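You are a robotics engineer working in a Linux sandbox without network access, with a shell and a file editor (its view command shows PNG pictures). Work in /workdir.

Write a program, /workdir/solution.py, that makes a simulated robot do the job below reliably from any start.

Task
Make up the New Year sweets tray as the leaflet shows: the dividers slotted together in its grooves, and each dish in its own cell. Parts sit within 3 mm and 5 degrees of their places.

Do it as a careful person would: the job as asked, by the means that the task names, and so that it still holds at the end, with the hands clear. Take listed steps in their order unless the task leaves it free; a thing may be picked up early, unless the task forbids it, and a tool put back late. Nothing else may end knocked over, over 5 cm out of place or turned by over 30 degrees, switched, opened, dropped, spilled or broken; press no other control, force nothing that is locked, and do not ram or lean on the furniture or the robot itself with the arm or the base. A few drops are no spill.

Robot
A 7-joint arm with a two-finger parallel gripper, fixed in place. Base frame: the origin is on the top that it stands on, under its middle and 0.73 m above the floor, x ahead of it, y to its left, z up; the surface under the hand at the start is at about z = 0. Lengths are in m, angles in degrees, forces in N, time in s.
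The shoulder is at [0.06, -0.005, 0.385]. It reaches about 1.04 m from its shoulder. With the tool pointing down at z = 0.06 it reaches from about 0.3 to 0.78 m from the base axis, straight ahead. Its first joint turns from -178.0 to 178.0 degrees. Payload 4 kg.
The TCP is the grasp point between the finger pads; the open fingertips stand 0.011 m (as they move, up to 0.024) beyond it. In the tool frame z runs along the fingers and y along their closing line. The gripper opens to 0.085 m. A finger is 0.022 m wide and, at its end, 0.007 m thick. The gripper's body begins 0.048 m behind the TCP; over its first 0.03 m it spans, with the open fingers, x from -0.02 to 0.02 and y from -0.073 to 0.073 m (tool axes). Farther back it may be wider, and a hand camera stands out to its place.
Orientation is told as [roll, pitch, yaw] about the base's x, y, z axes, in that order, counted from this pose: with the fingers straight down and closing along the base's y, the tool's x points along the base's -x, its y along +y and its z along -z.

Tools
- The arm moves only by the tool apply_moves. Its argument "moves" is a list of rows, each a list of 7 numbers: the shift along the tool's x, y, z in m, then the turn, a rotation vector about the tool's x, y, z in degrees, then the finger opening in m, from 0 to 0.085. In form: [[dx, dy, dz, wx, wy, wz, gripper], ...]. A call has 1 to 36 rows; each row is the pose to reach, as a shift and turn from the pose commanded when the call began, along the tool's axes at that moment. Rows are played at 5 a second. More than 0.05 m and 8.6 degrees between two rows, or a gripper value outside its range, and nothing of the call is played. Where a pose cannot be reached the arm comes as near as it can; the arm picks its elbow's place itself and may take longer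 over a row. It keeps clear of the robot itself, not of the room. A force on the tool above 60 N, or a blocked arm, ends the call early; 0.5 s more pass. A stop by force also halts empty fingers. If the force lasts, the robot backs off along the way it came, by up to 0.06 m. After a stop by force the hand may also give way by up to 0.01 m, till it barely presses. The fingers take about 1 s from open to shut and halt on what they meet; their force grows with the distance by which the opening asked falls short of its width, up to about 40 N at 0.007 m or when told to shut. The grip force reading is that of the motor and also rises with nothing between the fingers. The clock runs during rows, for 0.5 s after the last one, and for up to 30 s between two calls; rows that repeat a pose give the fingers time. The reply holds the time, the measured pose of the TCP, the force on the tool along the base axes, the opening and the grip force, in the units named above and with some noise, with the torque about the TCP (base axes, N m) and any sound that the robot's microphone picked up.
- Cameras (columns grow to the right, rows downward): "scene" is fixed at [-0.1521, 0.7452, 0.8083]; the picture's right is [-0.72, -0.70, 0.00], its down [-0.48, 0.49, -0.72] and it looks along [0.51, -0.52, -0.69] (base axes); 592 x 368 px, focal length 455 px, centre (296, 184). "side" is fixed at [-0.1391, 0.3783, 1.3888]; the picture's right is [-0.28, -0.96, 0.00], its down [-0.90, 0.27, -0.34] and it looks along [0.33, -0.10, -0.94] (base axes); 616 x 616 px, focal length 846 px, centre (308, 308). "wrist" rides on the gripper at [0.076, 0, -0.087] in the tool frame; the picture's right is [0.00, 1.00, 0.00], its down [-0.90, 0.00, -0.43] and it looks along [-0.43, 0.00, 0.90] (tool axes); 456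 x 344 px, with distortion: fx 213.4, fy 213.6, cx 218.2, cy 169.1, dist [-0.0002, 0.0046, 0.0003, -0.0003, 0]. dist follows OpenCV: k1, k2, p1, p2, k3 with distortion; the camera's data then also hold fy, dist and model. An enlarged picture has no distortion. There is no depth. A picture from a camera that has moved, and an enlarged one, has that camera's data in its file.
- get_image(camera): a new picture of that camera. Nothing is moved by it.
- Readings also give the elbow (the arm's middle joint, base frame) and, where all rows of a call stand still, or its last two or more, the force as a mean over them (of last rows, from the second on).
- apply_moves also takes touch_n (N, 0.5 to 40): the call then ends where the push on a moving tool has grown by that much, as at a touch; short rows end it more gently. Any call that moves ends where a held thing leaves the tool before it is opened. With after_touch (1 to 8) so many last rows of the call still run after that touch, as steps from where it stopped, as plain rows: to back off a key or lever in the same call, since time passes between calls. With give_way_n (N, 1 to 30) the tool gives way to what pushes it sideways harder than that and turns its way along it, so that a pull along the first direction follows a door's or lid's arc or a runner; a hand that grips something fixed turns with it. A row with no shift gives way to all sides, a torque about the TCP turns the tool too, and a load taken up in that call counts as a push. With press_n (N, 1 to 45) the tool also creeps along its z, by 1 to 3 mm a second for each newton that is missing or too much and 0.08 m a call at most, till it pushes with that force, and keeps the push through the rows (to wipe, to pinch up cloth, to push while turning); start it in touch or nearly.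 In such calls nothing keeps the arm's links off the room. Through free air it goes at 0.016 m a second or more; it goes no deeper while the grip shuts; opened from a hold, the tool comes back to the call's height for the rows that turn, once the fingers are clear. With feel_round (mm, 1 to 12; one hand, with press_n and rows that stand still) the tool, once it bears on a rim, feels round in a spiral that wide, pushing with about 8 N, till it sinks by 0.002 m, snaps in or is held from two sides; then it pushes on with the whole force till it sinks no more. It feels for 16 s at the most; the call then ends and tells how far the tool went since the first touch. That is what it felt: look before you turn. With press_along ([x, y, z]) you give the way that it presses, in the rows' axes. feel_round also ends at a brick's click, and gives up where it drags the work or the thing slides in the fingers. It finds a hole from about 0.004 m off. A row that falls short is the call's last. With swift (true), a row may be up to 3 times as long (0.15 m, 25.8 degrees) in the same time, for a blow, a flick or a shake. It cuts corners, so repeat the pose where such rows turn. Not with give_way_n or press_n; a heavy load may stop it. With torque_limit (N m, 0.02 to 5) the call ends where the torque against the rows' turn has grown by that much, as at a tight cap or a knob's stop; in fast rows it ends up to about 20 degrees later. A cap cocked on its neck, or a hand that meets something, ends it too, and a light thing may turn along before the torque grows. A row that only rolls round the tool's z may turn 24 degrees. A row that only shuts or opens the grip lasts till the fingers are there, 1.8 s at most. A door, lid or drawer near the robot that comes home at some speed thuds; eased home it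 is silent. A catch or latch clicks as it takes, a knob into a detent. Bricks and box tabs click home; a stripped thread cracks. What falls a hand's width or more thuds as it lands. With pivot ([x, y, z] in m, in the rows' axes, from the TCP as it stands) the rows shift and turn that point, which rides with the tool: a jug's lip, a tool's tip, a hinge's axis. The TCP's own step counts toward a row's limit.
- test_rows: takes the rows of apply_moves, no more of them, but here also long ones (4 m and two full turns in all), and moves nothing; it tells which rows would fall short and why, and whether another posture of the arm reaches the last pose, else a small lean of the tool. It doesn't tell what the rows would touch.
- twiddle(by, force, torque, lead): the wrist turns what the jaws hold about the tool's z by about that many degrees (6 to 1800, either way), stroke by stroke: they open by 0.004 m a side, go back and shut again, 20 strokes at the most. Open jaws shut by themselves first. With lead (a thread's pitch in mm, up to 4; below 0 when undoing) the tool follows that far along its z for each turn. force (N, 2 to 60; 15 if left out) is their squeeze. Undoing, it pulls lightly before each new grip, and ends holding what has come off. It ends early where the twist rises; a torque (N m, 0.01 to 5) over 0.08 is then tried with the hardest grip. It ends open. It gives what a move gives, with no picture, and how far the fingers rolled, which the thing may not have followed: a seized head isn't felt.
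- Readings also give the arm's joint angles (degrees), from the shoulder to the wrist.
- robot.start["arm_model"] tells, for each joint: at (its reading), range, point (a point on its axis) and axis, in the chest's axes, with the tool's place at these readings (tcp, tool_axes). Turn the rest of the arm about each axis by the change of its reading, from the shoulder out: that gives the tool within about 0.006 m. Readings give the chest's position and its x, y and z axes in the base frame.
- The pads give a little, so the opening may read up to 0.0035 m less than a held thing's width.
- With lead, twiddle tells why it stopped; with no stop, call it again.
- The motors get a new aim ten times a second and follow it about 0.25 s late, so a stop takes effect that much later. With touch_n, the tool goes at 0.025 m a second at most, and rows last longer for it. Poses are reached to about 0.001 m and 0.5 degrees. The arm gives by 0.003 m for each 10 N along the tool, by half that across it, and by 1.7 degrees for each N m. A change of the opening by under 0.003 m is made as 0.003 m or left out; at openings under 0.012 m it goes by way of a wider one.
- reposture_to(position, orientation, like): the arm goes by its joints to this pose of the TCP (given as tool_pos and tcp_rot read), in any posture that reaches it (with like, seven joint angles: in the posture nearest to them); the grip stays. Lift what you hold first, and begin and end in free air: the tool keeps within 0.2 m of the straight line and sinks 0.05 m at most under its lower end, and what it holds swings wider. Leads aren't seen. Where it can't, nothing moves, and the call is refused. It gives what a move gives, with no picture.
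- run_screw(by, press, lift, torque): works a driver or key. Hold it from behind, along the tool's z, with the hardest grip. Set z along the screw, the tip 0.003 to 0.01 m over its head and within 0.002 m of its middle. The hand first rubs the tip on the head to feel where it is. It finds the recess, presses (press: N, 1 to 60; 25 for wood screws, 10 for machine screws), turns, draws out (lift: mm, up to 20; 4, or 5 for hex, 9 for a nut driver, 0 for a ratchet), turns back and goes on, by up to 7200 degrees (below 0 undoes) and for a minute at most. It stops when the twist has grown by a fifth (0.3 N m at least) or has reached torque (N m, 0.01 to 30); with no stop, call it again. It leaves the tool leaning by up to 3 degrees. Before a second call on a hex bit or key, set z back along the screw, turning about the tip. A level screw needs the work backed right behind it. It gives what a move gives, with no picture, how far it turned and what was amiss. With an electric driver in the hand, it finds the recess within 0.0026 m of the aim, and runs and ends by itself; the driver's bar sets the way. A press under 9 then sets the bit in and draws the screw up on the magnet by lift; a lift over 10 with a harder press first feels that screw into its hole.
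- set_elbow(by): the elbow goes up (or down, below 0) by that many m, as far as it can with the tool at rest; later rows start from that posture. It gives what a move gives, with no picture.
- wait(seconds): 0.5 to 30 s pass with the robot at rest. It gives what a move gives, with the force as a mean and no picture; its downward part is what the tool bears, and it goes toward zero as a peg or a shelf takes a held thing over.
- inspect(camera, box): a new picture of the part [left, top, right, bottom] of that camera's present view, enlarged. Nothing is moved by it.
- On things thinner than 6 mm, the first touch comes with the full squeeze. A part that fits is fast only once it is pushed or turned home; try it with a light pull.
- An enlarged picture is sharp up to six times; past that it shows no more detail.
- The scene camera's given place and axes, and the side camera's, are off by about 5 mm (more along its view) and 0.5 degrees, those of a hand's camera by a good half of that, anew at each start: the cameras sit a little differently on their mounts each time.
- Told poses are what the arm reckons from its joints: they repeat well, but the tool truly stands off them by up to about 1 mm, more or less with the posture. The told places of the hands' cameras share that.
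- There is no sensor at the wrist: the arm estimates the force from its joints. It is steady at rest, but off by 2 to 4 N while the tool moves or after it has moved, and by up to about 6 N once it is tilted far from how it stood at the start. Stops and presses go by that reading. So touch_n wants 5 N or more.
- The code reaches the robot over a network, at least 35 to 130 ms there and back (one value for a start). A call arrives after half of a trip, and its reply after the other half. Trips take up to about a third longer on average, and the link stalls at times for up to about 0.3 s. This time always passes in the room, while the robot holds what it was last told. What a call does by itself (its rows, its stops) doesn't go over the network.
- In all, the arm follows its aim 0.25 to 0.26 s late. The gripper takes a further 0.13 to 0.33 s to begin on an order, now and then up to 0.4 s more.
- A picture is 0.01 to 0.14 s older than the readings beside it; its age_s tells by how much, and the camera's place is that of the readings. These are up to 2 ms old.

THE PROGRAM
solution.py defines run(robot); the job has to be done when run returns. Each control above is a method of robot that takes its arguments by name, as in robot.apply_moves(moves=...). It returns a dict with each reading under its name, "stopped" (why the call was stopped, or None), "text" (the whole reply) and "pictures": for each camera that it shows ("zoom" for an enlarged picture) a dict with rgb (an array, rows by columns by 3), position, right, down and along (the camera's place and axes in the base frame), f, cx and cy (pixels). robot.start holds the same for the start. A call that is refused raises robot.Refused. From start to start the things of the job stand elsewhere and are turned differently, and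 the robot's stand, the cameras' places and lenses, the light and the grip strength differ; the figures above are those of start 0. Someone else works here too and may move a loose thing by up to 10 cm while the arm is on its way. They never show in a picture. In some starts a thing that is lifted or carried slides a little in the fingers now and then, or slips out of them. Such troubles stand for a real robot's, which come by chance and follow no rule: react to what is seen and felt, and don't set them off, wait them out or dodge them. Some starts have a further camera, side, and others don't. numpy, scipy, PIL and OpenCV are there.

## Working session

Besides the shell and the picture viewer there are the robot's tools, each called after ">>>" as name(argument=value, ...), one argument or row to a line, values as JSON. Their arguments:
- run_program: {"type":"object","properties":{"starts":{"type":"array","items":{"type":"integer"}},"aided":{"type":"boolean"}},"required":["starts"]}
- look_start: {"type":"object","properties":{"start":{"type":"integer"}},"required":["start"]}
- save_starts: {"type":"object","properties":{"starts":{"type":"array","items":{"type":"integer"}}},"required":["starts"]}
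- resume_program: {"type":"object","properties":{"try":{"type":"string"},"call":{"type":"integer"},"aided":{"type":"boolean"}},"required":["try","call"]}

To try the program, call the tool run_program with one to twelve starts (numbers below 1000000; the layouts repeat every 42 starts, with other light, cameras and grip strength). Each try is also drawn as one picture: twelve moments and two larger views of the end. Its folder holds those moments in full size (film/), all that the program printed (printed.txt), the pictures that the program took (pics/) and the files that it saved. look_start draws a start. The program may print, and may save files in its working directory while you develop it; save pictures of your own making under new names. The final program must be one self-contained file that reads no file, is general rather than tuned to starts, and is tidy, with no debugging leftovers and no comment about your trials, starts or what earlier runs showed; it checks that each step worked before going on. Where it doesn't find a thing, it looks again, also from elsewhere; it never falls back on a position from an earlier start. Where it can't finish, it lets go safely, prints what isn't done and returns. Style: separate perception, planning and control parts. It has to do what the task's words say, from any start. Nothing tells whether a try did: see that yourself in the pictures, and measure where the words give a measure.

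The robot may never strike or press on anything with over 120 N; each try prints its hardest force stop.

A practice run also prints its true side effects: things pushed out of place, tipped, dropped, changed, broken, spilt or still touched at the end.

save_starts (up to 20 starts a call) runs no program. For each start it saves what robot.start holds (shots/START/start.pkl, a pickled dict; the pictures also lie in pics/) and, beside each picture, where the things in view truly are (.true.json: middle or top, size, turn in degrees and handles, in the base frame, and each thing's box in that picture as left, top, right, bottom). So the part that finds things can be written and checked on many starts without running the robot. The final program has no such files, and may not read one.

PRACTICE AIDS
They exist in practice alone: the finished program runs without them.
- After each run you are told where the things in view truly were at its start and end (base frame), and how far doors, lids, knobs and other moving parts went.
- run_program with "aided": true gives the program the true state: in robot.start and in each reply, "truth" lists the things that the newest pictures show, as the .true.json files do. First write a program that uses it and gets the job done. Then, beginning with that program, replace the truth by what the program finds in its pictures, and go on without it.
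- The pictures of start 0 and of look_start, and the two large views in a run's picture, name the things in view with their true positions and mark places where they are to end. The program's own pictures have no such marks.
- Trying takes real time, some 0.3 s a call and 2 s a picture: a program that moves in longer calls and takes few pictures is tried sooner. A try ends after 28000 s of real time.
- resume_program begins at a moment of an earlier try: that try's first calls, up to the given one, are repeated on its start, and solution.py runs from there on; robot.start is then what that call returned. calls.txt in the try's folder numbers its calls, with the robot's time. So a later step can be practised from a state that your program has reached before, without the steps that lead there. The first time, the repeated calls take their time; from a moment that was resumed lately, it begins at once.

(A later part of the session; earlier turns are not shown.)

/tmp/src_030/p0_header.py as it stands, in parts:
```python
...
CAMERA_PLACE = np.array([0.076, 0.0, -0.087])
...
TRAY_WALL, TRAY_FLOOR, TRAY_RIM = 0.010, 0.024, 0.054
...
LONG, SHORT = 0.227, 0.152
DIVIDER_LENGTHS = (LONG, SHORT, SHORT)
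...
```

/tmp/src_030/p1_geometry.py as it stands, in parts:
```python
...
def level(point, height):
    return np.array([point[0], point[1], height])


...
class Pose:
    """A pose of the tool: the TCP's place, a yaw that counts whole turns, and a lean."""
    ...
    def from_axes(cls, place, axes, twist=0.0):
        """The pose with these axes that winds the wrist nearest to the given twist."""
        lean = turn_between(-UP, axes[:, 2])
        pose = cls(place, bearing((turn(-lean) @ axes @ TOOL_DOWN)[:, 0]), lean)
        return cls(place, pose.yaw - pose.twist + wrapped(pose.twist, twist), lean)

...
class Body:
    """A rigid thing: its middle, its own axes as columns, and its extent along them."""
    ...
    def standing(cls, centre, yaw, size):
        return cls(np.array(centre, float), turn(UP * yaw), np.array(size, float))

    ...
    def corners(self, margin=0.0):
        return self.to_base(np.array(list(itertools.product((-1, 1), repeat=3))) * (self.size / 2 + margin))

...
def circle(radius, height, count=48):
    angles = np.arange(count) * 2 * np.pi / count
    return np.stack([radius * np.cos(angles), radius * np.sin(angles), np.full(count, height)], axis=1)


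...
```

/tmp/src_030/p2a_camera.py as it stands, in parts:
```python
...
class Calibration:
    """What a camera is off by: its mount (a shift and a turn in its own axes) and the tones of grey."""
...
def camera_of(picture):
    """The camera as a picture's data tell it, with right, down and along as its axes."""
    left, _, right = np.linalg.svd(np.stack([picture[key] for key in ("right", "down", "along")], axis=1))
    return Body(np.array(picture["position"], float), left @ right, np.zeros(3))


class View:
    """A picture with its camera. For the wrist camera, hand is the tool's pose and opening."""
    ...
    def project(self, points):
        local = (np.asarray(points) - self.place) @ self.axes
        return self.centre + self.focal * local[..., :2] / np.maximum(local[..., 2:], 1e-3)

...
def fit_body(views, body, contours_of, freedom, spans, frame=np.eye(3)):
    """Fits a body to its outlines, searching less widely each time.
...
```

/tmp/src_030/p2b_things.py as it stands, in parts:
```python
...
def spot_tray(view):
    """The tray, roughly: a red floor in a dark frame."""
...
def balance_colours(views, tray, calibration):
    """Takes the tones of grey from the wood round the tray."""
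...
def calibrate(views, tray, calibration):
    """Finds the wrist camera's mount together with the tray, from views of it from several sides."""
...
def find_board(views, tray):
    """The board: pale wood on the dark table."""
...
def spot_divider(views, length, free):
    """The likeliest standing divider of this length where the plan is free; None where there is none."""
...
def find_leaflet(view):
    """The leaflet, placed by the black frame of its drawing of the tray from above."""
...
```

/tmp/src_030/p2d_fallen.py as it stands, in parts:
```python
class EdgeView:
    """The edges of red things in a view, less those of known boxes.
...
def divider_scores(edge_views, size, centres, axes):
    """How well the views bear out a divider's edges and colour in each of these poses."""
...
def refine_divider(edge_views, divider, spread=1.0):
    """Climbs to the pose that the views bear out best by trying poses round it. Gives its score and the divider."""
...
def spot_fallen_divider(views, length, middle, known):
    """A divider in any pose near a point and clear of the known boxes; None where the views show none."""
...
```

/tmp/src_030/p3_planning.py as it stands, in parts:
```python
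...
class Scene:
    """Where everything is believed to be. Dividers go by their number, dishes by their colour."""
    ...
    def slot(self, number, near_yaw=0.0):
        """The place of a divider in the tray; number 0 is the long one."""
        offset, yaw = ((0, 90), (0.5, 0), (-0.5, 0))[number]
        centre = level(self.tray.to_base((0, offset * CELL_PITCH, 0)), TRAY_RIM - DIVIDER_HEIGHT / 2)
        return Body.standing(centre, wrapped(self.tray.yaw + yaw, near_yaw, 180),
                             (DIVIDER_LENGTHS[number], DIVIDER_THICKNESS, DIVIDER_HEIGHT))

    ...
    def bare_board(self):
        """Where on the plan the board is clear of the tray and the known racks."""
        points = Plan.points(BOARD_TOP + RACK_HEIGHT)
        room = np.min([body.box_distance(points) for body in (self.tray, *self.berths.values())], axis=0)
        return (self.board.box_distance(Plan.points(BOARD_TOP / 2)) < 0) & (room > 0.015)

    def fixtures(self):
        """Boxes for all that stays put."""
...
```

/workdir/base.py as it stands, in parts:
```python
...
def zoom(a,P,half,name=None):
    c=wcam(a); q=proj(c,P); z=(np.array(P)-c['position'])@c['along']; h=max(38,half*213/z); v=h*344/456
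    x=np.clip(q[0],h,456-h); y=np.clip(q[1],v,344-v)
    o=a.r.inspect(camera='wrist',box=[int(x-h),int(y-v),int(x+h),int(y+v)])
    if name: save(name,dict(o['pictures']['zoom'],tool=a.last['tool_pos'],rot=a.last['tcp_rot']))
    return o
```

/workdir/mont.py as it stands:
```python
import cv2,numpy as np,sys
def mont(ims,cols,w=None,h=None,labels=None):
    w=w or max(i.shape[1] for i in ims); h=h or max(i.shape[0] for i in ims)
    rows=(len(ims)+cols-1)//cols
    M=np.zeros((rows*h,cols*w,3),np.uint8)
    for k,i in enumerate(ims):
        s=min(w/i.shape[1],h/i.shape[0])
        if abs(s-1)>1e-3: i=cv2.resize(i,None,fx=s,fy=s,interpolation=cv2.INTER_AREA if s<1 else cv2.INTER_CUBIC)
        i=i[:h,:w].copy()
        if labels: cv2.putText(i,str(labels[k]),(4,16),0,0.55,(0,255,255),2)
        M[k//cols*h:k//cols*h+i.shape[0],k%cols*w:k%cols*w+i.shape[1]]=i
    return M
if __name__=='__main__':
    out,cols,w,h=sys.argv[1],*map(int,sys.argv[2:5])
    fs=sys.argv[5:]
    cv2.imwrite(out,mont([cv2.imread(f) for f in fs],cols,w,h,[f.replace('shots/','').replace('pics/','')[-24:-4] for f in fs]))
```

View /workdir/runs/030_start120/film.png

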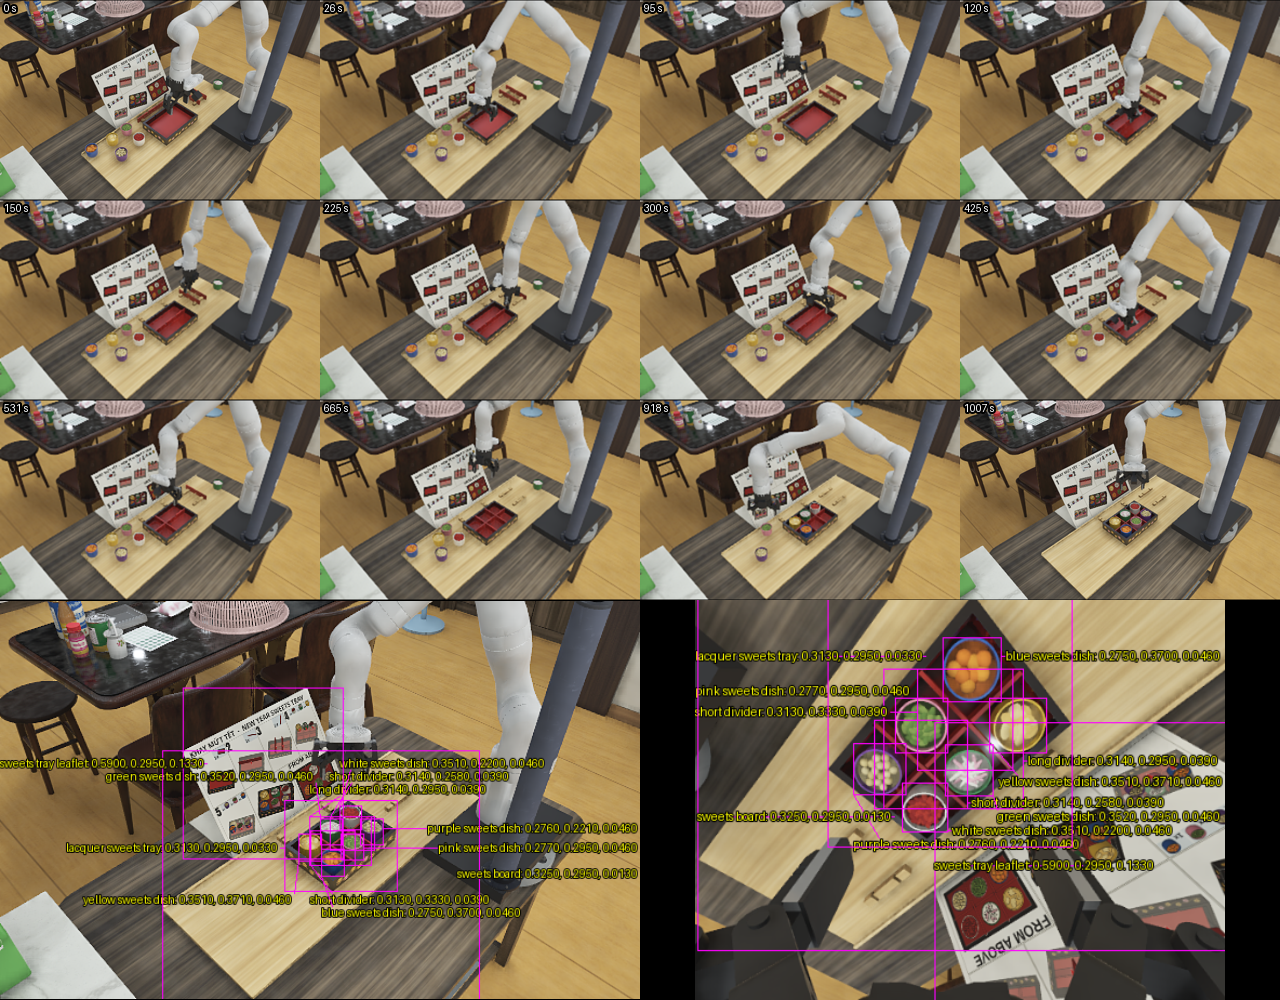

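View /workdir/runs/030_start137/film.png

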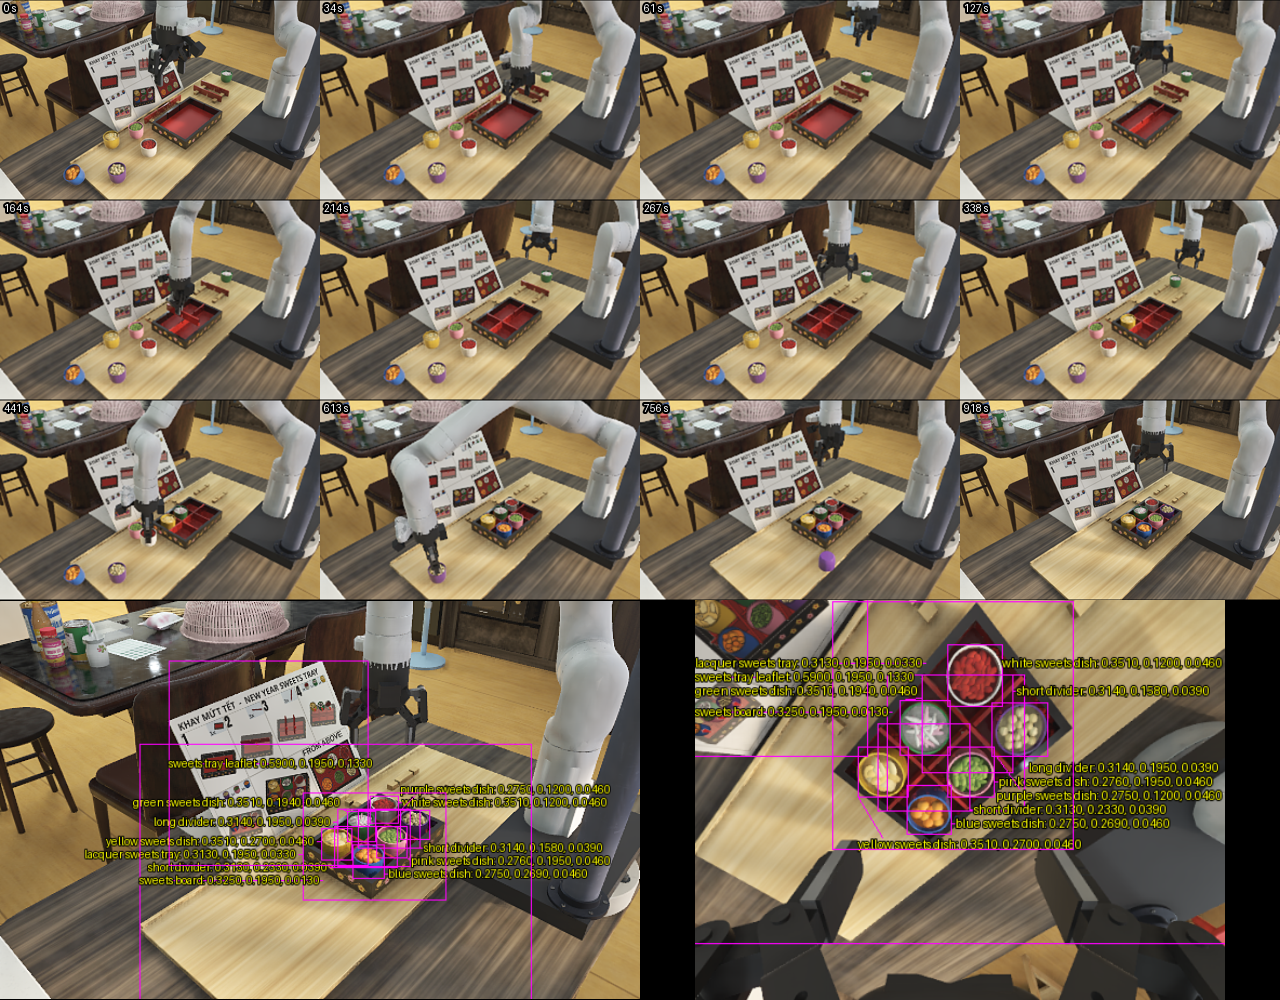

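```bash
cd /workdir && cat runs/030_start120/pics/072_zoom.json | head -c 700; echo; cat > seq.py <<'E'
import glob,sys,re,json,os
code=dict(apply_moves='m',inspect='i',test_rows='T',set_elbow='e',reposture_to='R')
for d in sorted(glob.glob(f'runs/{sys.argv[1]}*'),key=lambda d:int(d.split('start')[1])):
    L=[l.split() for l in open(d+'/calls.txt')]; s='';t0=0
    for l in L:
        t=float(l[1]); c=code.get(l[3],'?')
        if c=='T': s+=f' [{l[0]}]'
        if t-t0>12: s+='_'
        s+=c; t0=t
    print(d,s[31:],'\n')
E
python3 seq.py 030; python3 seq.py 028_start28; python3 seq.py 028_start79; python3 seq.py 028_start31
```

```text
runs/030_start118 i_miimmiimimmmimimmmmmmiimmiimiimmiimimmmimimmmmmmiimmiimiimmiiemimmmimimmmmmmiimmiimiimmii [122]Tmimmimimimi_miimmiimmiimmiimmimimimi_miimmii [165]Tmimmmmimmmmmiimmiimiimmii [191]Tmimmmmimmmmmiimmiimiimmii [217]Tmimmmmimmmmmiimmiimiimmii [243]Tmimmmmimmmmmiimmiimiimmii [269]Tmimmmmimmmmmiimmiimiimmii [295]Tmimmmmimmmmmiimmiimiiiiiiiiiimmiiiiiiiiii 

runs/030_start120 i_miimmiimimmmimimmmmmmiimmiimiimmiimimmmimmmimimimimiimmiimmimimimi_mmmmmmmimimimimimimimi_mmmmmmmimimimimmimimimimmmmmmmmimimimimmmmmmimimimi_mmmmmmmimimimimiimmiimmmmmimmmmmiimmiimimmmimimmmmmmmmiimmiimiimmiimimmmimimmmmmmiimmiimiimmii [266]Tmimmimimimi_miimmiimemiimmiimimimimi_miimmii [309]Tmimmmmimmmmmiimmiimiimmii [335]Tmimmmmimmmmmiiemmiimiimmii [362]Tmimmmmimmmmmiimmiimiimmii [388]Tmimmmmimmmmmiimmii [407]Tmimmmmimmmmmiimmiimiimmii [433]Tmimmmmimmmmmiimmiimiimmii [459]Tmimmmmimmmmmiimmiimiiiiiiiiiimmiiiiiiiiii 

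runs/030_start122 i_miimmiimimmmimimmmmmmmmmmmmiimmiimiimmiimimmmimimmmmmmmmiimmiimiimmiimimmmimimmmmmmmmiimmiimiimmii [131]Tmimmmmimmmmmiimmiimiimmii [157]Tmimmmmimmmmmiimmiimiimmii [183]Tmimmmmimmmmmiimmiimiimmii [209]Tmimmmmimmmmmiimmii [228]Tmimmmmimmmmmiimmiimiimmii [254]Tmimmmmimmmmmiimmiimiimmii [280]Tmimmmmimmmmmiimmiimiiiiiiiiiimmiiiiiiiiii 

runs/030_start123 i_miimmiimimmmimimmmmmmiimmiimiimmiimimmmimimmmmmmiimmiimiimmiimimmmimimmmmmmmmiimmiimiimmii [123]Tmimmmmimmmmmiimmiimiiemmii [150]Tmimmmmimmmmmiiemmiimiimmii [177]Tmimmmmimmmmmiimmiimiimmii [203]Tmimmmmimmmmmiimmiimiimmii [229]Tmimmimimimi_miimmii [248]Temimmmmimmmmmiimmiimiimmii [275]Tmimmmmimmmmmiimmiimiiiiiiiiiimmiiiiiiiiii 

runs/030_start124 i_miimmiimimmmimimmmmmmiimmiimiimmiimimmmimimmmmmmiimmiimiimmiiemimmmimimmmmmmmmiimmiimiimmii [124]Tmimmmmimmmmmiimmiimiimmii [150]Tmimmmmimmmmmiimmiimiimmii [176]Temimmmmimmmmmiimmiimiimmii [203]Tmimmmmimmmmemiimmii [223]Temimmmmimmmmmiimmiimiimmii [250]Tmimmmmimmmmmiimmiimiimmii [276]Tmimmmmimmmmmiimmiimiiiiiiiiiimmiiiiiiiiii 

runs/030_start125 i_miimmiimimmmimimmmmmmiimmiimiimmiimimmmimimmmmmmiimmiimiimmiimimmmimimmmmmmiimmiimiimmii [121]Tmimmmmimmmmmiimmiimiimmii [147]Temimmmmimmmmmiimmiiemiimmii [175]Tmimmmmimmmmmiimmiimiimmii [201]Tmimmmmimmmmmiimmii [220]Temimmmmimmmmmiimmiimiimmii [247]Tmimmimimimimiimmii [266]Tmimmmmimmmmmiimmiimiimmii [292]Tmimmmmimmmmmiimmiimiiiiiiiiiimmiiiiiiiiii 

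runs/030_start126 _miimmiimimmmimimmmmmmiimmiimiimmiimimmmimimmmmmmiimmiimiimmiimimmmimimmmmmmiimmiimiimmii [120]Tmimmmmimmmmmiimmii [139]Tmimmmmimmmmmiimmiimiimmii [165]Tmimmmmmmiimmii [180]Tmimmmmimmmmmiimmiimiimmii [206]Tmimmmmimmmmmiimmiimimimimi_miimmii [240]Tmimmmmimmmmmiimmiimiimmii [266]Tmimmmmimmmmmiimmiimiimmii [292]Tmimmmmimmmmmiimmiimiiiiiiiiiimmiiiiiiiiii 

runs/030_start132 _miimmiimimmmimimmmmmmmmiimmiimiimmiimimmmimimmmmmmiimmiimiimmiimimmmimimmmmmmmmmmmmiimmiimiimmii [128]Tmimmmmimmmmmiimmii [147]Tmimmmmimmmmmiimmiimiimmii [173]Tmimmmmimmmmmiimmiimiimmii [199]Tmimmmmimmmmmiimmiimiimmii [225]Tmimmmmimmmmmiimmii [244]Temimmmmimmmmmiimmiimiimmii [271]Tmimmmmimmmmmiimmiimiimmii [297]Tmimmmmimmmmmiimmiimiiiiiiiiiimmiiiiiiiiii 

runs/030_start133 miimmiimimmmimimmmmmmmmiimmiimiimmiimimmmimimmmmmmiimmiimiimmiimimmmimimmmmmmmmiimmiimiimmii [123]Tmimmmmimmmmmiimmii [142]Tmimmmmimmmmmiimmiimiimmii [168]Temimmmmimmmmmiimmiimiiemmii [196]Tmimmmmimmmmmiimmiimiimmii [222]Tmimmmmimmmmmiimmiimiimmii [248]Tmimmmmmiimmii [262]Tmimmmmimmmmemiimmii [282]Temimmmmimmmmmiimmiimiimmii [309]Tmimmmmimmmmmiimmiimiiiiiiiiiimmiiiiiiiiii 

runs/030_start137 _miimmiimimmmimimmmmmmiimmiimiiemmiimimmmimimmmmmmiimmiimiimmiimimmmmmimimimimiimmiimimmmimimmmmmmmmmmiimmiimiimmii [146]Tmimmmmimmmmmiimmiimiimmii [172]Tmimmimimimi_miimmii [191]Temimmmmimmmmmiimmiimiimmii [218]Tmimmmmimmmmmiimmiimiimmii [244]Tmimmmmimmmemiimmii [263]Temimmmmimmmmmiimmiimiimmii [290]Tmimmmmimmmmmiimmiimiimmii [316]Tmimmmmmmiimmiimimimimimiimmii [346]Tmimmmmimmmmmiimmii [365]Tmmimmmmmemiimmiiemimimimimiimmii [398]Tmimmmmimmmmmiimmii [417]Temmimmmmmimmmmemiimmii [440]Temimmmmimmmmmiimmiimiiiiiiiiiimmiiiiiiiiii 

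runs/030_start149 _miimmiimimmmimimmmmmmmmmmmmiimmiimiimmiimimmmimimmmmmmiimmiimiimmiimimmmimimmmmmmmmiimmiimiimmii [128]Tmimmmmimmmmmiimmiimiimmii [154]Tmimmmmimmmmmiimmiimiimmii [180]Tmimmmmimmmmmiimmiimiimmii [206]Tmimmmmimmmmmiimmiimiimmiimimimimi_miimmii [247]Tmimmmmimmmmmiimmiimiimmii [273]Tmimmmmimmmmmiimmiimiiiiiiiiiimmiiiiiiiiiimiimmiimiiiiiiiiiimmiiiiiiiiii 

runs/030_start161 i_miimmiimimmmimimmmmmmiimmiimiimmiimimmmmmimimimimiimmiimimmmimimmmmmmiimmiimiimmiimimmmimimmmmmmiimmiimiimmii [142]Tmimmmmimmmmmiimmiimiimmii [168]Tmimmmmmimmmmmiimmiimiimmii [195]Tmimmmmmiimmii [209]Tmimmmmimmmmmiimmiimiimmii [235]Tmimmmmimmmmmiimmii [254]Tmimmmmimmmmmiimmiimiimmii [280]Tmimmmmimmmmmiimmiimiimmii [306]Tmimmmmimmmmmiimmiimiiiiiiiiiimmiiiiiiiiii 

runs/028_start28 miimmiimimmmimimmmmmmmmmmmmiimmiimiimmiimimmmimimmmmmmiimmiimiimmiimimmmimimmmmmmiimmiimiimmii [125]Tmimmmmmmiimmii [140]Tmimmmmimmmmmiimmii [159]Tmmimmmmmimmmmmiimmii [180]Tmimmmmimmmmmiimmiimiimmii [206]Temimmmmimmmmmiimmiimiiemmii [234]Tmimmmmimmmmmiimmiimiimmii [260]Tmimmmmmiimmii [274]Tmimmmmimmmmmiimmiimiimmii [300]Tmimmmmimmmmmiimmiimiimmii [326]Tmimmmmimmmmmiimmiimiiiiiiiiiimmiiiiiiiiii 

runs/028_start79 _miimmiimimmmimimmmmmmiimmiimiimmiimimmmmmiemimimimiimmiimimmmimimmmmmmiimmiimiimmiimimmmimimmmmmmmmmiimmiimiimmii [145]Tmimmmmimmmmmiimmiimiimmii [171]Tmimmmmimmmmmiimmiimiimmii [197]Tmimmmmimmmmmiimmiimiimmii [223]Tmmimmmmimmmmmiimmii [243]Tmmimmmmmimmmmemiimmii [265]Temimmmmimmmmmiimmiimiimmii [292]Tmimmmmimmmmmiimmiimiimmii [318]Tmimmmmimmmmmiimmiimiiiiiiiiiimmiiiiiiiiii 

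runs/028_start31 _miimmiimimmmimimmmmmmiimmiimiimmiimimmmimimmmmmmiimmiimiimmiimimmmimimmmmmmiimmiimiimmii [120]Tmimmmmimmmmmiimmiimiimmii [146]Tmimmmmimmmmmiimmiimiimmii [172]Tmimmmmimmmmmiimmiimiimmii [198]Tmimmmmimmmmmiimmiimiimmii [224]Tmimmmmimmmmmiimmiimiimmii [250]Tmimmimimimimiimmii [269]Tmimmmmimmmmmiimmiimiiiiiiiiiimmiiiiiiiiii 
cat: runs/030_start120/pics/072_zoom.json: No such file or directory
```

```bash
cd /workdir && cat > mz.py <<'E'
import glob,sys,cv2,numpy as np
from mont import mont
d,a,b,step=sys.argv[1],*map(int,sys.argv[2:5])
n=[int(l.split()[0]) for l in open(f'runs/{d}/calls.txt') if l.split()[3]=='inspect']
F=sorted(glob.glob(f'runs/{d}/pics/*zoom.png')); print(len(n),len(F),[f.split('/')[-1][:3] for f in F[:8]],n[:8])
ims=[]
for k,f in [(k,f) for k,f in zip(n,F) if a<=k<=b][::step]:
    im=cv2.resize(cv2.imread(f),(266,200),interpolation=cv2.INTER_AREA); cv2.putText(im,str(k),(3,16),0,.6,(0,255,255),2); ims.append(im)
cv2.imwrite(sys.argv[5],mont(ims,6))
E
python3 mz.py 030_start120 68 215 2 v/a.png; python3 mz.py 030_start137 316 440 2 v/b.png
```

```text
205 205 ['002', '005', '007', '010', '014', '018', '020', '024'] [2, 4, 6, 8, 11, 14, 16, 19]
195 195 ['002', '005', '007', '010', '012', '016', '018', '022'] [2, 4, 6, 8, 10, 13, 15, 18]
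```

View /workdir/v/a.png

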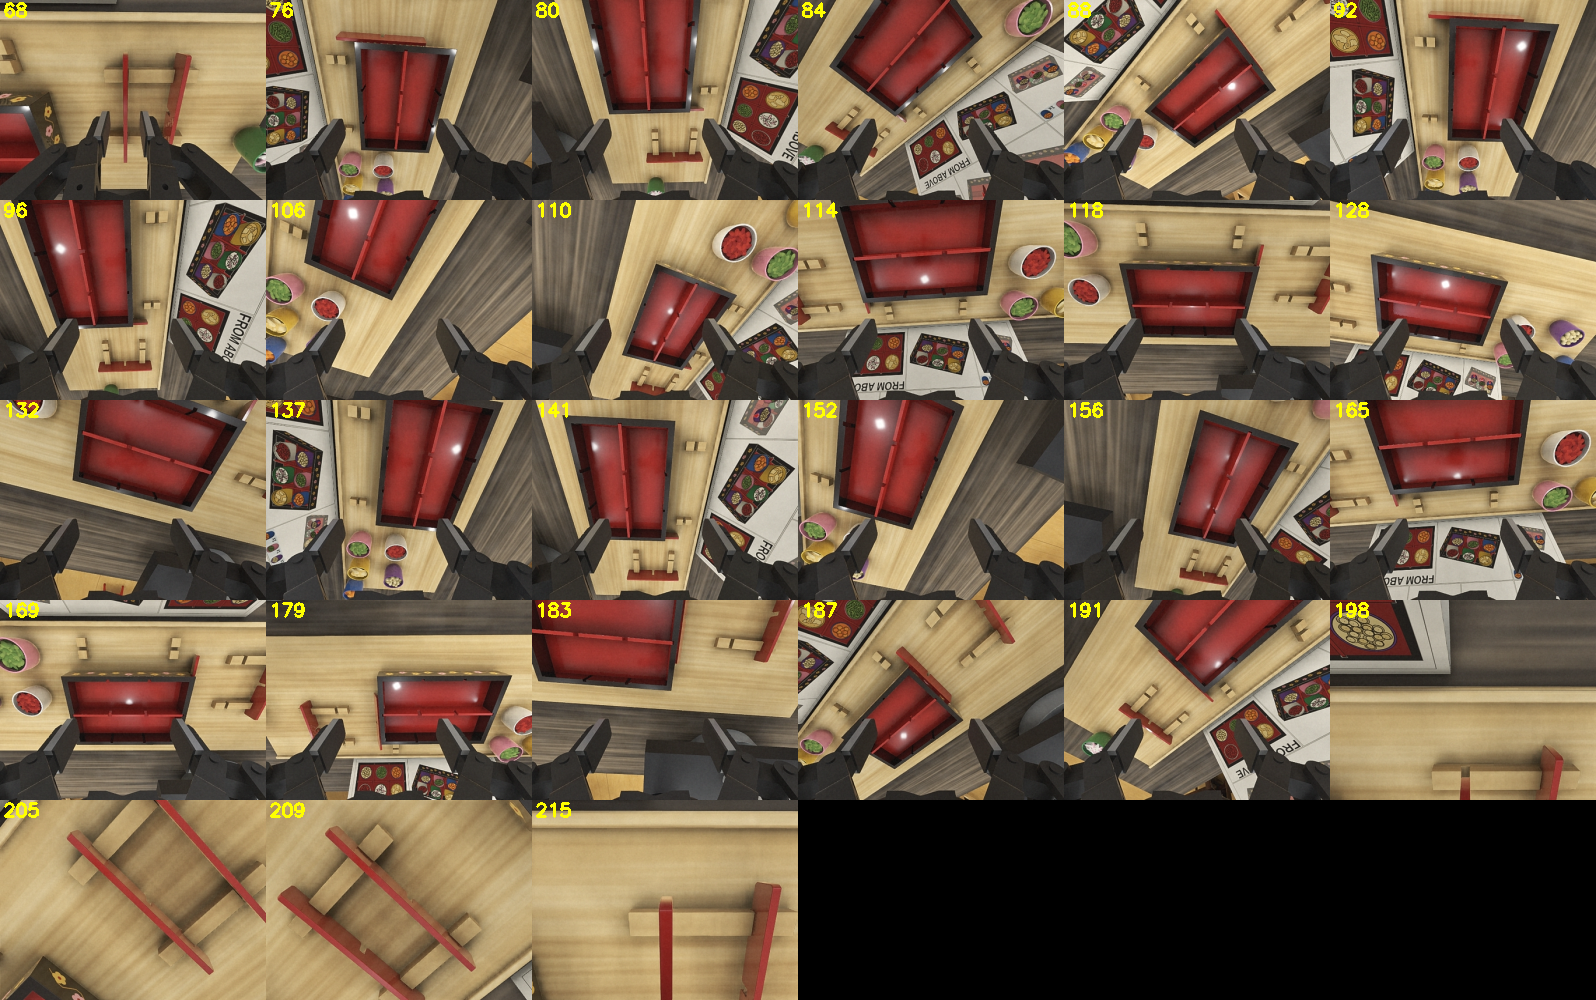

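View /workdir/v/b.png

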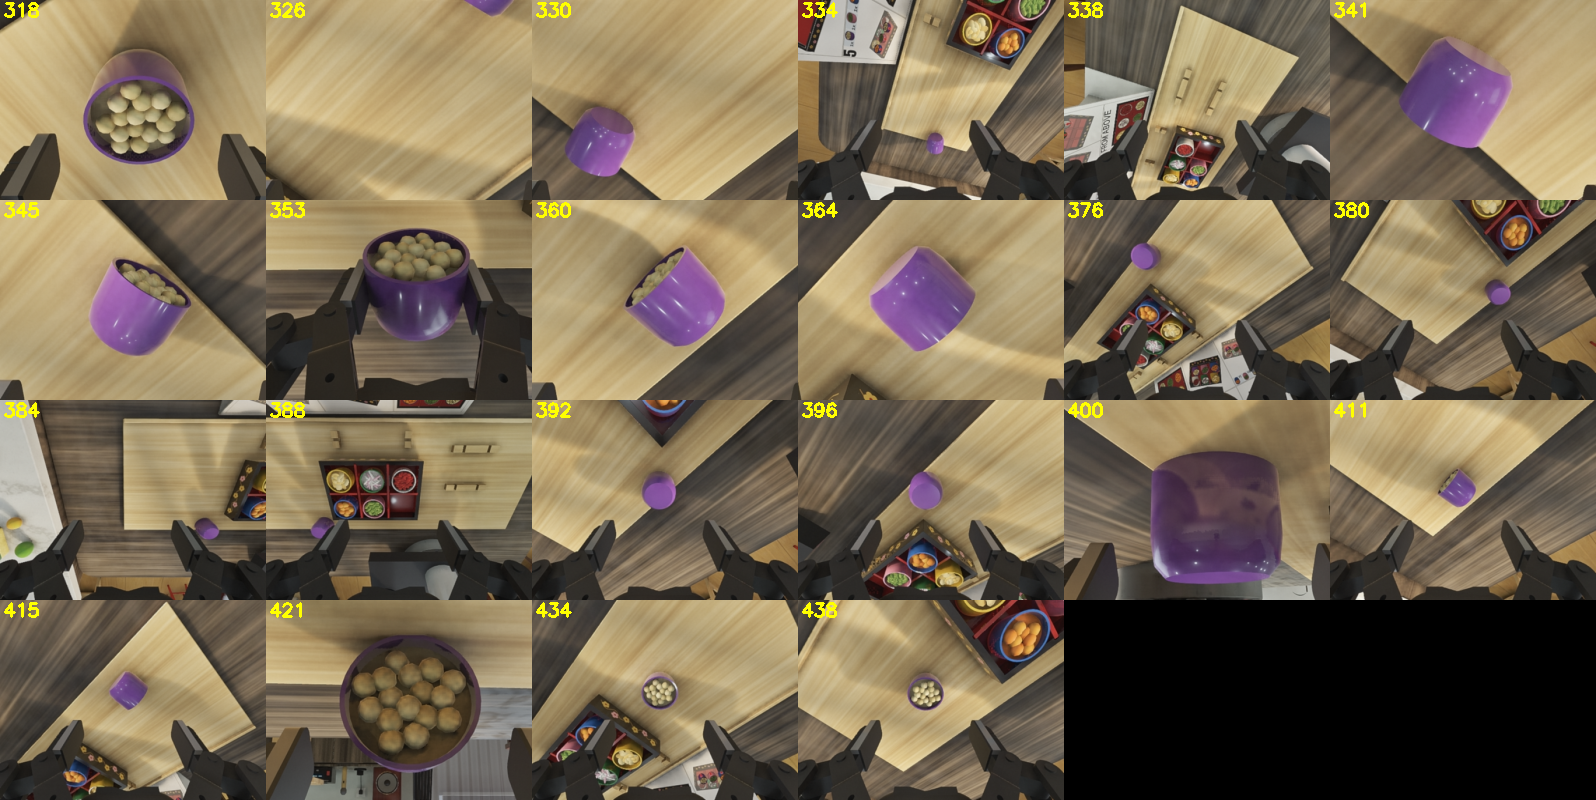

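```bash
cd /workdir && cat runs/030_start120/pics/002_zoom.json | tr -d ' \n' | head -c 900; echo; cat runs/030_start120/pics/000_wrist.json | tr -d ' \n' | head -c 900; echo; sed -n 74,200p runs/030_start120/calls.txt | awk '{printf "%s:%s%s ",$1,$2,substr($4,1,1)}'; ls runs/030_start120/film; cat t39.py | head -50
```

```text
{"position":[0.2177,0.3014,0.3088],"right":[-0.076,0.9971,0.0039],"down":[0.9003,0.0669,0.43],"along":[0.4285,0.0361,-0.9028],"f":214.6,"cx":218.1,"cy":170.5,"age_s":0.027}
{"position":[0.0874,0.429,0.4118],"right":[0.0003,1.0,0.0009],"down":[0.9028,-0.0008,0.4301],"along":[0.4301,0.0007,-0.9028],"f":213.4,"cx":218.2,"cy":169.1,"fy":213.6,"dist":[-0.0002,0.0046,0.0003,-0.0003,0],"model":"radial","age_s":0.015}
74:159.5a 75:164.4a 76:164.5i 77:168.1a 78:168.1i 79:172.5a 80:172.6i 81:176.2a 82:176.2i 83:180.2a 84:180.2i 85:180.3i 86:185.7a 87:187.7a 88:187.7i 89:187.8i 90:191.8a 91:194.2a 92:194.3i 93:197.8a 94:197.9i 95:202.3a 96:202.3i 97:205.9a 98:206.0i 99:225.4a 100:227.2a 101:229.1a 102:231.1a 103:235.4a 104:237.2a 105:241.4a 106:241.4i 107:245.0a 108:245.1i 109:249.4a 110:249.5i 111:253.1a 112:253.1i 113:255.9a 114:256.0i 115:259.6a 116:259.6i 117:264.0a 118:264.1i 119:267.6a 120:267.7i 121:282.4a 122:284.1a 123:286.1a 124:288.1a 125:290.0a 126:291.8a 127:296.4a 128:296.4i 129:300.0a 130:300.1i 131:304.4a 132:304.5i 133:308.1a 134:308.1i 135:315.9a 136:317.9a 137:318.0i 138:321.5a 139:321.6i 140:325.9a 141:326.0i 142:329.6a 143:329.6i 144:339.1a 145:343.9a 146:345.3a 147:347.4a 148:349.4a 149:351.4a 150:352.9a 151:355.7a 152:355.7i 153:359.3a 154:359.4i 155:363.7a 156:363.8i 157:367.4a 158:367.4i 159:378.2a 160:380.3a 161:382.3a 162:384.3a 163:385.8a 164:391.0a 165:391.1i 166:394.6a 167:394.7i 168:399.1a 169:399.1i 170:402.7a 171:402.8i 172:423.7a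 173:425.5a 174:427.6a 175:429.5a 176:433.9a 177:435.7a 178:441.4a 179:441.5i 180:445.1a 181:445.1i 182:449.5a 183:449.6i 184:453.1a 185:453.2i 186:457.1a 187:457.1i 188:457.2i 189:462.6a 190:464.6a 191:464.6i 192:464.7i 193:471.0a 194:473.3a 195:475.1a 196:476.7a 197:478.6a 198:478.7i 199:480.1a 200:482.8a 00_0s.png
01_26s.png
02_95s.png
03_120s.png
04_150s.png
05_225s.png
06_300s.png
07_425s.png
08_531s.png
09_665s.png
10_918s.png
11_1007s.png
"""rescue planner on recorded and made-up fallen dividers"""
from lib import *
from t37 import scene
def chain(sc,n):
    out=[]; t0=time.time()
    for k in range(3):
        d=sc.things[n]
        if abs(d.roll)<1 and d.tilt<2 and divider_grasp(sc,n): out.append('std'); break
        if g:=first_sound(sc,n,face_grasps(d)): out.append('F(st%.0f t%.0f o%.0f)'%(d.to_own(g[0].place)[0]*1e3,g[0].tilt,g[1]*1e3)); break
        if g:=first_sound(sc,n,edge_grasps(d)):
            del sc.things[n]; out.append('E(st%.0f t%.0f o%.0f)'%(d.to_own(g[0].place)[0]*1e3,g[0].tilt,g[1]*1e3)+('' if ledge_for(sc,n,g[2],g[0]) else 'NOLEDGE')); break
        p=push_for(sc,n)
        if not p: out.append('STUCK'); break
        out.append('P%s'%(p[1][:2]*1e3).round()); sc.things[n]=d.moved(p[1]-.007*unit(p[1]))
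    return ' '.join(out)+' %.0fs'%(time.time()-t0)
def desc(sc,d): return '%.3f '%sc.tray.centre[1]+'%s y%.0f r%.0f p%.0f'%(((d.centre-level(sc.tray.centre,0))*1e3).round(),d.yaw,d.roll,np.degrees(np.arcsin(d.axes[2,0])))
if sys.argv[2]=='real':
    res=pickle.load(open('/tmp/res019.pkl','rb'))
    for r,number,last,ns,sc,T in drops('019'):
        d=Body(*res[r.name,number])
        if number: sc.things[0]=sc.slot(0) if d.centre[2]<.03 or gap(d.centre,sc.tray.centre)>.15 else sc.berths[0]
        sc.things[number]=d; print(number,desc(sc,d),chain(sc,number),flush=True)
else:
    rng=np.random.default_rng(int(sys.argv[1])); k=0
    while k<22:
        y0=rng.choice([.145,.245,.345]); sc=scene(y0,0); n=rng.integers(3); size=sc.things[n].size
        for m in range(n,3): sc.things[m]=sc.berths[m]
        sc.things['pink']=dish_at((.42,y0+.19,.034)); sc.things['white']=dish_at((.32,y0+.19,.034)); sc.things['green']=dish_at((.4,y0-.36,.034))
        if rng.random()<.6:
            c=(rng.uniform(.39,.47),y0+rng.normal(0,.02),.0145) if n==0 else (rng.uniform(.3,.39),y0-rng.uniform(.12,.3),.0145)
            d=Body.standing(c,(90 if n==0 else 0)+rng.normal(0,8),size).rolled(rng.choice([-90,90]))
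        else:
            t=rng.uniform(12,55); off=.015*np.sin(np.radians(t))+.0026; z=.012+.015*np.cos(np.radians(t))+.0025*np.sin(np.radians(t))
            d=Body.standing((.3955+off,y0+rng.normal(0,.015),z),90,size).rolled(-t) if n==0 else Body.standing((rng.uniform(.31,.37),y0-.12-off,z),0,size).rolled(-t)
        if sc.distances(skin_of(d),n).min()<-.0005: continue
        k+=1; sc.things[n]=d; print(n,desc(sc,d),chain(sc,n),flush=True)
```

```bash
cd /workdir && cat > fin.py <<'E'
"""views of a final-build try, rebuilt from its pics/"""
from lib import *
import json
class Final:
    def __init__(s,d):
        s.d='/workdir/runs/'+d; n=[int(l.split()[0]) for l in open(s.d+'/calls.txt') if l.split()[3]=='inspect']
        s.files=dict(zip(n,sorted(glob.glob(s.d+'/pics/*zoom.png')))); s.cal=Calibration(); s.n=n
        V=[s.view(k) for k in n[:8]]; tray=spot_tray(V[0]); balance_colours(V[:4],tray,s.cal)
        V=[s.view(k) for k in n[:8]]; tray=calibrate(V[:4],spot_tray(V[0]),s.cal); V=[s.view(k) for k in n[:8]]; s.tray=calibrate(V,tray,s.cal)
    def view(s,k):
        f=s.files[k]; p=json.load(open(f[:-3]+'json')); p['rgb']=cv2.imread(f)[...,::-1]; cam=camera_of(p)
        M=np.array([[0,1,0],[-.9028,0,-.4301],[-.4301,0,.9028]]).T; axes=cam.axes@M.T
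        v=View(p,cam,s.cal,(Pose.from_axes(cam.centre-axes@CAMERA_PLACE,axes),.085)); v.call=k; return v
    def scene(s):
        sc=Scene(); sc.tray=s.tray; n=s.n; sc.leaflet=find_leaflet(s.view(n[9])); V=[s.view(k) for k in n[10:14]]; sc.board=find_board(V,sc.tray)
        for k in range(3): sc.berths[k]=sc.things[k]=spot_divider(V,DIVIDER_LENGTHS[k],sc.bare_board())
        return sc
E
cat > t50.py <<'E'
from fin import *
import __main__
r=Final('030_start120'); sc=r.scene(); sc.things[0]=sc.slot(0); del sc.things[1]
print(sc.tray.centre*1e3,[b.centre*1e3 for b in sc.berths.values()])
ims=[]
for ns in ((76,78,80,82),(92,94,96,98),(106,108,110,112),(114,116,118,120),(128,130,132,134),(137,139,141,143),(152,154,156,158),(165,167,169,171),(179,181,183,185)):
    V=[r.view(k) for k in ns]; middle=level(np.mean([v.hand[0].place+.165*v.hand[0].axes[:,2] for v in V],axis=0),TRAY_FLOOR)
    known=sc.fixtures()+list(sc.things.values())
    d=spot_fallen_divider(V,SHORT,middle,known)
    if d is None: print(ns,middle*1e3,None); continue
    ev=[EdgeView(v,known) for v in V]
    print(ns,middle*1e3,'->',d.centre*1e3,'y%.0f roll%.0f tilt%.0f'%(d.yaw,d.roll,d.tilt),'score',[round(float(divider_scores([e],d.size,d.centre[None],d.axes[None])[0]),2) for e in ev],flush=True)
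E
python3 t50.py
```

```text
[311.73 294.91  33.  ] [array([438.32, 295.02,  31.  ]), array([369.03,  75.  ,  31.  ]), array([369.04,  15.11,  31.  ])]
(76, 78, 80, 82) [331.31 239.74  24.  ] -> [374.13 300.02  39.49] y90 roll-27 tilt27 score [0.16, 0.15, 0.15, 0.6]
(92, 94, 96, 98) [382.25 276.13  24.  ] -> [246.35 297.16  41.52] y91 roll-150 tilt150 score [0.34, 0.25, 0.43, 0.01]
(106, 108, 110, 112) [244.8  383.48  24.  ] None
(114, 116, 118, 120) [361.34 294.92  24.  ] -> [250.08 281.5   34.3 ] y-90 roll-39 tilt39 score [0.16, 0.26, 0.58, 0.29]
(128, 130, 132, 134) [250.77 321.11  24.  ] -> [377.14 315.69  29.29] y-89 roll40 tilt40 score [0.58, 0.14, 0.08, 0.2]
(137, 139, 141, 143) [371.77 315.48  24.  ] -> [252.56 304.15  37.55] y92 roll40 tilt40 score [0.25, 0.58, 0.23, 0.11]
(152, 154, 156, 158) [244.47 303.34  24.  ] -> [373.36 312.43  33.16] y90 roll-41 tilt41 score [0.2, 0.03, 0.2, 0.59]
(165, 167, 169, 171) [381.17 300.26  24.  ] -> [250.78 289.63  34.43] y-85 roll-42 tilt43 score [0.04, 0.23, 0.64, 0.25]
(179, 181, 183, 185) [242.53 201.54  24.  ] None
```

```bash
cd /workdir && cat > t51.py <<'E'
from fin import *
r=Final('030_start120'); sc=r.scene(); sc.things[0]=sc.slot(0); del sc.things[1]
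g=Body.standing((.365,.168,.027),0,(SHORT,.005,.03))
V=[r.view(k) for k in (188,192)]
d,sh=fit_body(V,g,divider_contours,(.02,.006,.003,0,3,3),(.02,.008,.003,.0015),g.axes); print(d.centre*1e3,d.yaw,d.tilt,sh)
known=sc.fixtures()+list(sc.things.values()); ims=[]
for ns in ((76,78,80,82),(92,94,96,98),(114,116,118,120),(179,181,183,185)):
    V=[r.view(k) for k in ns]; ev=[EdgeView(v,known) for v in V]
    s,e=refine_divider(ev,d,.5)
    print(ns,'%.2f'%s,e.centre*1e3,'roll %.0f'%e.roll,[round(float(divider_scores([q],e.size,e.centre[None],e.axes[None])[0]),2) for q in ev])
    if ns[0] in(76,114):
      for q in ev:
        im=np.ascontiguousarray(q.view.rgb[...,::-1].astype(np.uint8)); ims.append(im)
      for q in ev:
        im=cv2.cvtColor((np.abs(q.edges)*255).clip(0,255).astype(np.uint8),cv2.COLOR_GRAY2BGR)
        for p in q.view.project(e.corners()): cv2.circle(im,tuple(int(x) for x in p),2,(0,255,0),-1)
        ims.append(im)
cv2.imwrite('v/a.png',mont(ims,4))
E
python3 t51.py; cat t23.py | head -30; cat x_slip.py; cat ev3.py
```

```text
[352.17 172.68  26.33] -0.00922107130044703 0.6531270903243597 0.5434782608695652
(76, 78, 80, 82) 0.18 [351.39 172.71  24.37] roll 1 [0.53, 0.06, 0.09, 0.04]
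(92, 94, 96, 98) 0.11 [351.63 171.6   25.06] roll -1 [0.19, 0.07, 0.15, 0.05]
(114, 116, 118, 120) 0.10 [349.64 172.65  26.69] roll 2 [0.05, 0.22, 0.06, 0.06]
(179, 181, 183, 185) 0.11 [350.73 170.65  26.89] roll -5 [0.18, 0.05, 0.1, 0.1]
from lib import *
import lib
lib.SCORES=[]
def box_lines(v,b,im,col,s=1):
    p=((v.project(b.corners())+.5)*s*16).astype(int)
    for a,c in itertools.combinations(range(8),2):
        if a^c in(1,2,4): cv2.line(im,p[a]-8,p[c]-8,col if not(a&1 and c&1) else (0,255,255),1,cv2.LINE_AA,4)
if __name__=='__main__':
  ims=[];lab=[];prev=None;res={}
  for r,number,last,ns,sc,T in drops(sys.argv[1]):
    if r.name!=prev: extra={}; prev=r.name
    views=[r.view(n) for n in ns]; t0=time.time()
    known=sc.fixtures()[2:]+[b for k,b in {**sc.things,**extra}.items() if k not in SWEETS and k!=number]
    d=spot_fallen_divider(views,last.size[0],level(last.centre,.03),known)
    if d is None: print(r.name,number,'NONE',lib.SCORES[-1]); d=last
    extra[number]=d; res[r.name,number]=(d.centre,d.axes,d.size)
    t=min(T,key=lambda t:np.linalg.norm(d.centre-t['centre']))
    print(r.name,number,'s%.2f'%lib.SCORES[-1],'err',(d.centre-t['centre'])*1e3,'yaw %.0f/%.0f tilt %.0f/%.0f'%(wrapped(d.yaw,t['yaw'],180),t['yaw'],d.tilt,t['tilt']),'top@%.0f'%bearing(d.up),'%.1fs'%(time.time()-t0))
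    v=views[1]; p=v.project(d.centre).astype(int); im=draw(v,[]); box_lines(v,d,im,(255,255,0))
    im=cv2.copyMakeBorder(im,130,130,130,130,0)[p[1]:p[1]+260,p[0]:p[0]+260]
    ims.append(im); lab.append(f'{r.name[9:]}/{number}')
  cv2.imwrite('v/a.png',mont(ims,6,labels=lab)); pickle.dump(res,open('/tmp/res%s.pkl'%sys.argv[1],'wb'))


# ---- experiment: let each part go once, somewhere on its way ----
_job=[None]; _done=set(); _rng=[None]
_ji=Job.__init__
def _ji2(self,robot):
    _ji(self,robot); _job[0]=self; _done.clear()
    _rng[0]=np.random.default_rng(int(abs(robot.start['pictures']['scene']['position'][0])*1e6)+SEED)
Job.__init__=_ji2
_travel=Hand.travel
def _travel2(self,pose,opening=None):
    rng=_rng[0]; who=_sys._getframe(1).f_code.co_name
    if self.name is not None and self.name not in _done and who in('sight_slot','move') and (self.name in SWEETS)in KINDS and (self.name not in SWEETS or gap(pose.place,self.scene.tray.centre)<.11):
        _done.add(self.name)
        if rng.uniform()>SHARE: return _travel(self,pose,opening)
        arm=self.arm; start=arm.aim; dish=self.name in SWEETS
        goal=pose.at_height(max(pose.place[2],.125)); start=start.at_height(.125)
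        if dish:
            goal=goal.at_height(.135); start=start.at_height(.135)
            s=np.clip(1-rng.uniform(.02,.2)/max(gap(start.place,goal.place),.05),0,1)
        else: s=rng.uniform(0,1)**1.5
        p=start.toward(goal,s).shifted(np.append(rng.normal(0,.006,2),0)); p=leaned_into_reach(Pose(p.place,p.yaw,p.lean+np.append(np.clip(rng.normal(0,14 if dish else 5,2),-25,25),0)))
        self.move(start,p); keep=arm.opening
        way=unit(goal.place-start.place)*(rng.uniform(.05,.1) if dish else rng.uniform(0,.04))
        arm.move(p.shifted(way),opening=self.width+.012,step=.025 if dish else .012,rest=2)
        LOG('DROP',self.name)
        self.move(arm.aim.shifted(UP*.03)); self.move(arm.aim,opening=keep,rest=4)
    return _travel(self,pose,opening)
Hand.travel=_travel2
STOP=False
_place=Job.place
def _place2(self,name):
    if STOP and name in SWEETS: raise Setback('stop after dividers')
    return _place(self,name)
Job.place=_place2
"""compact rescue sequence per run"""
import sys,glob,re
S={'search_divider':'?','stand_in_rack':'RACK','lay_across_tray':'LEDGE','push':'PUSH','put_back':'back','pick':'pick'}
for d in sorted(glob.glob(f'runs/{sys.argv[1]}*'),key=lambda d:int(d.split('start')[1])):
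    out=[]
    for l in open(d+'/log.txt'):
        m=re.match(r'>> (\w+) ?(.*)',l)
        if m and m[1]=='place': out.append('| '+m[2]+':')
        elif m and m[1] in S and m[1]!='search_divider': out.append(S[m[1]])
        m=re.match(r'   spot_fallen_divider s([\d.]+) (None|\[.*?\]).*?(true y\S+ t(\d+))? ?(roll(\S+))?$',l)
        if m: out.append('(%s r%s/%s)'%(m[1][1:],m[6],m[4]) if m[2]!='None' else '(none)')
        if l.startswith('DROP'): out.append('DROP')
        if l.startswith('!!') and 'slipped' not in l and 'stop after' not in l: out.append('!'+l[15:32].strip())
        if 'held thing left' in l: out.append('SLIP')
        if 'Error' in l: out.append(l)
    print(d[5:],' '.join(out)[:int(sys.argv[2]) if len(sys.argv)>2 else 500])
```

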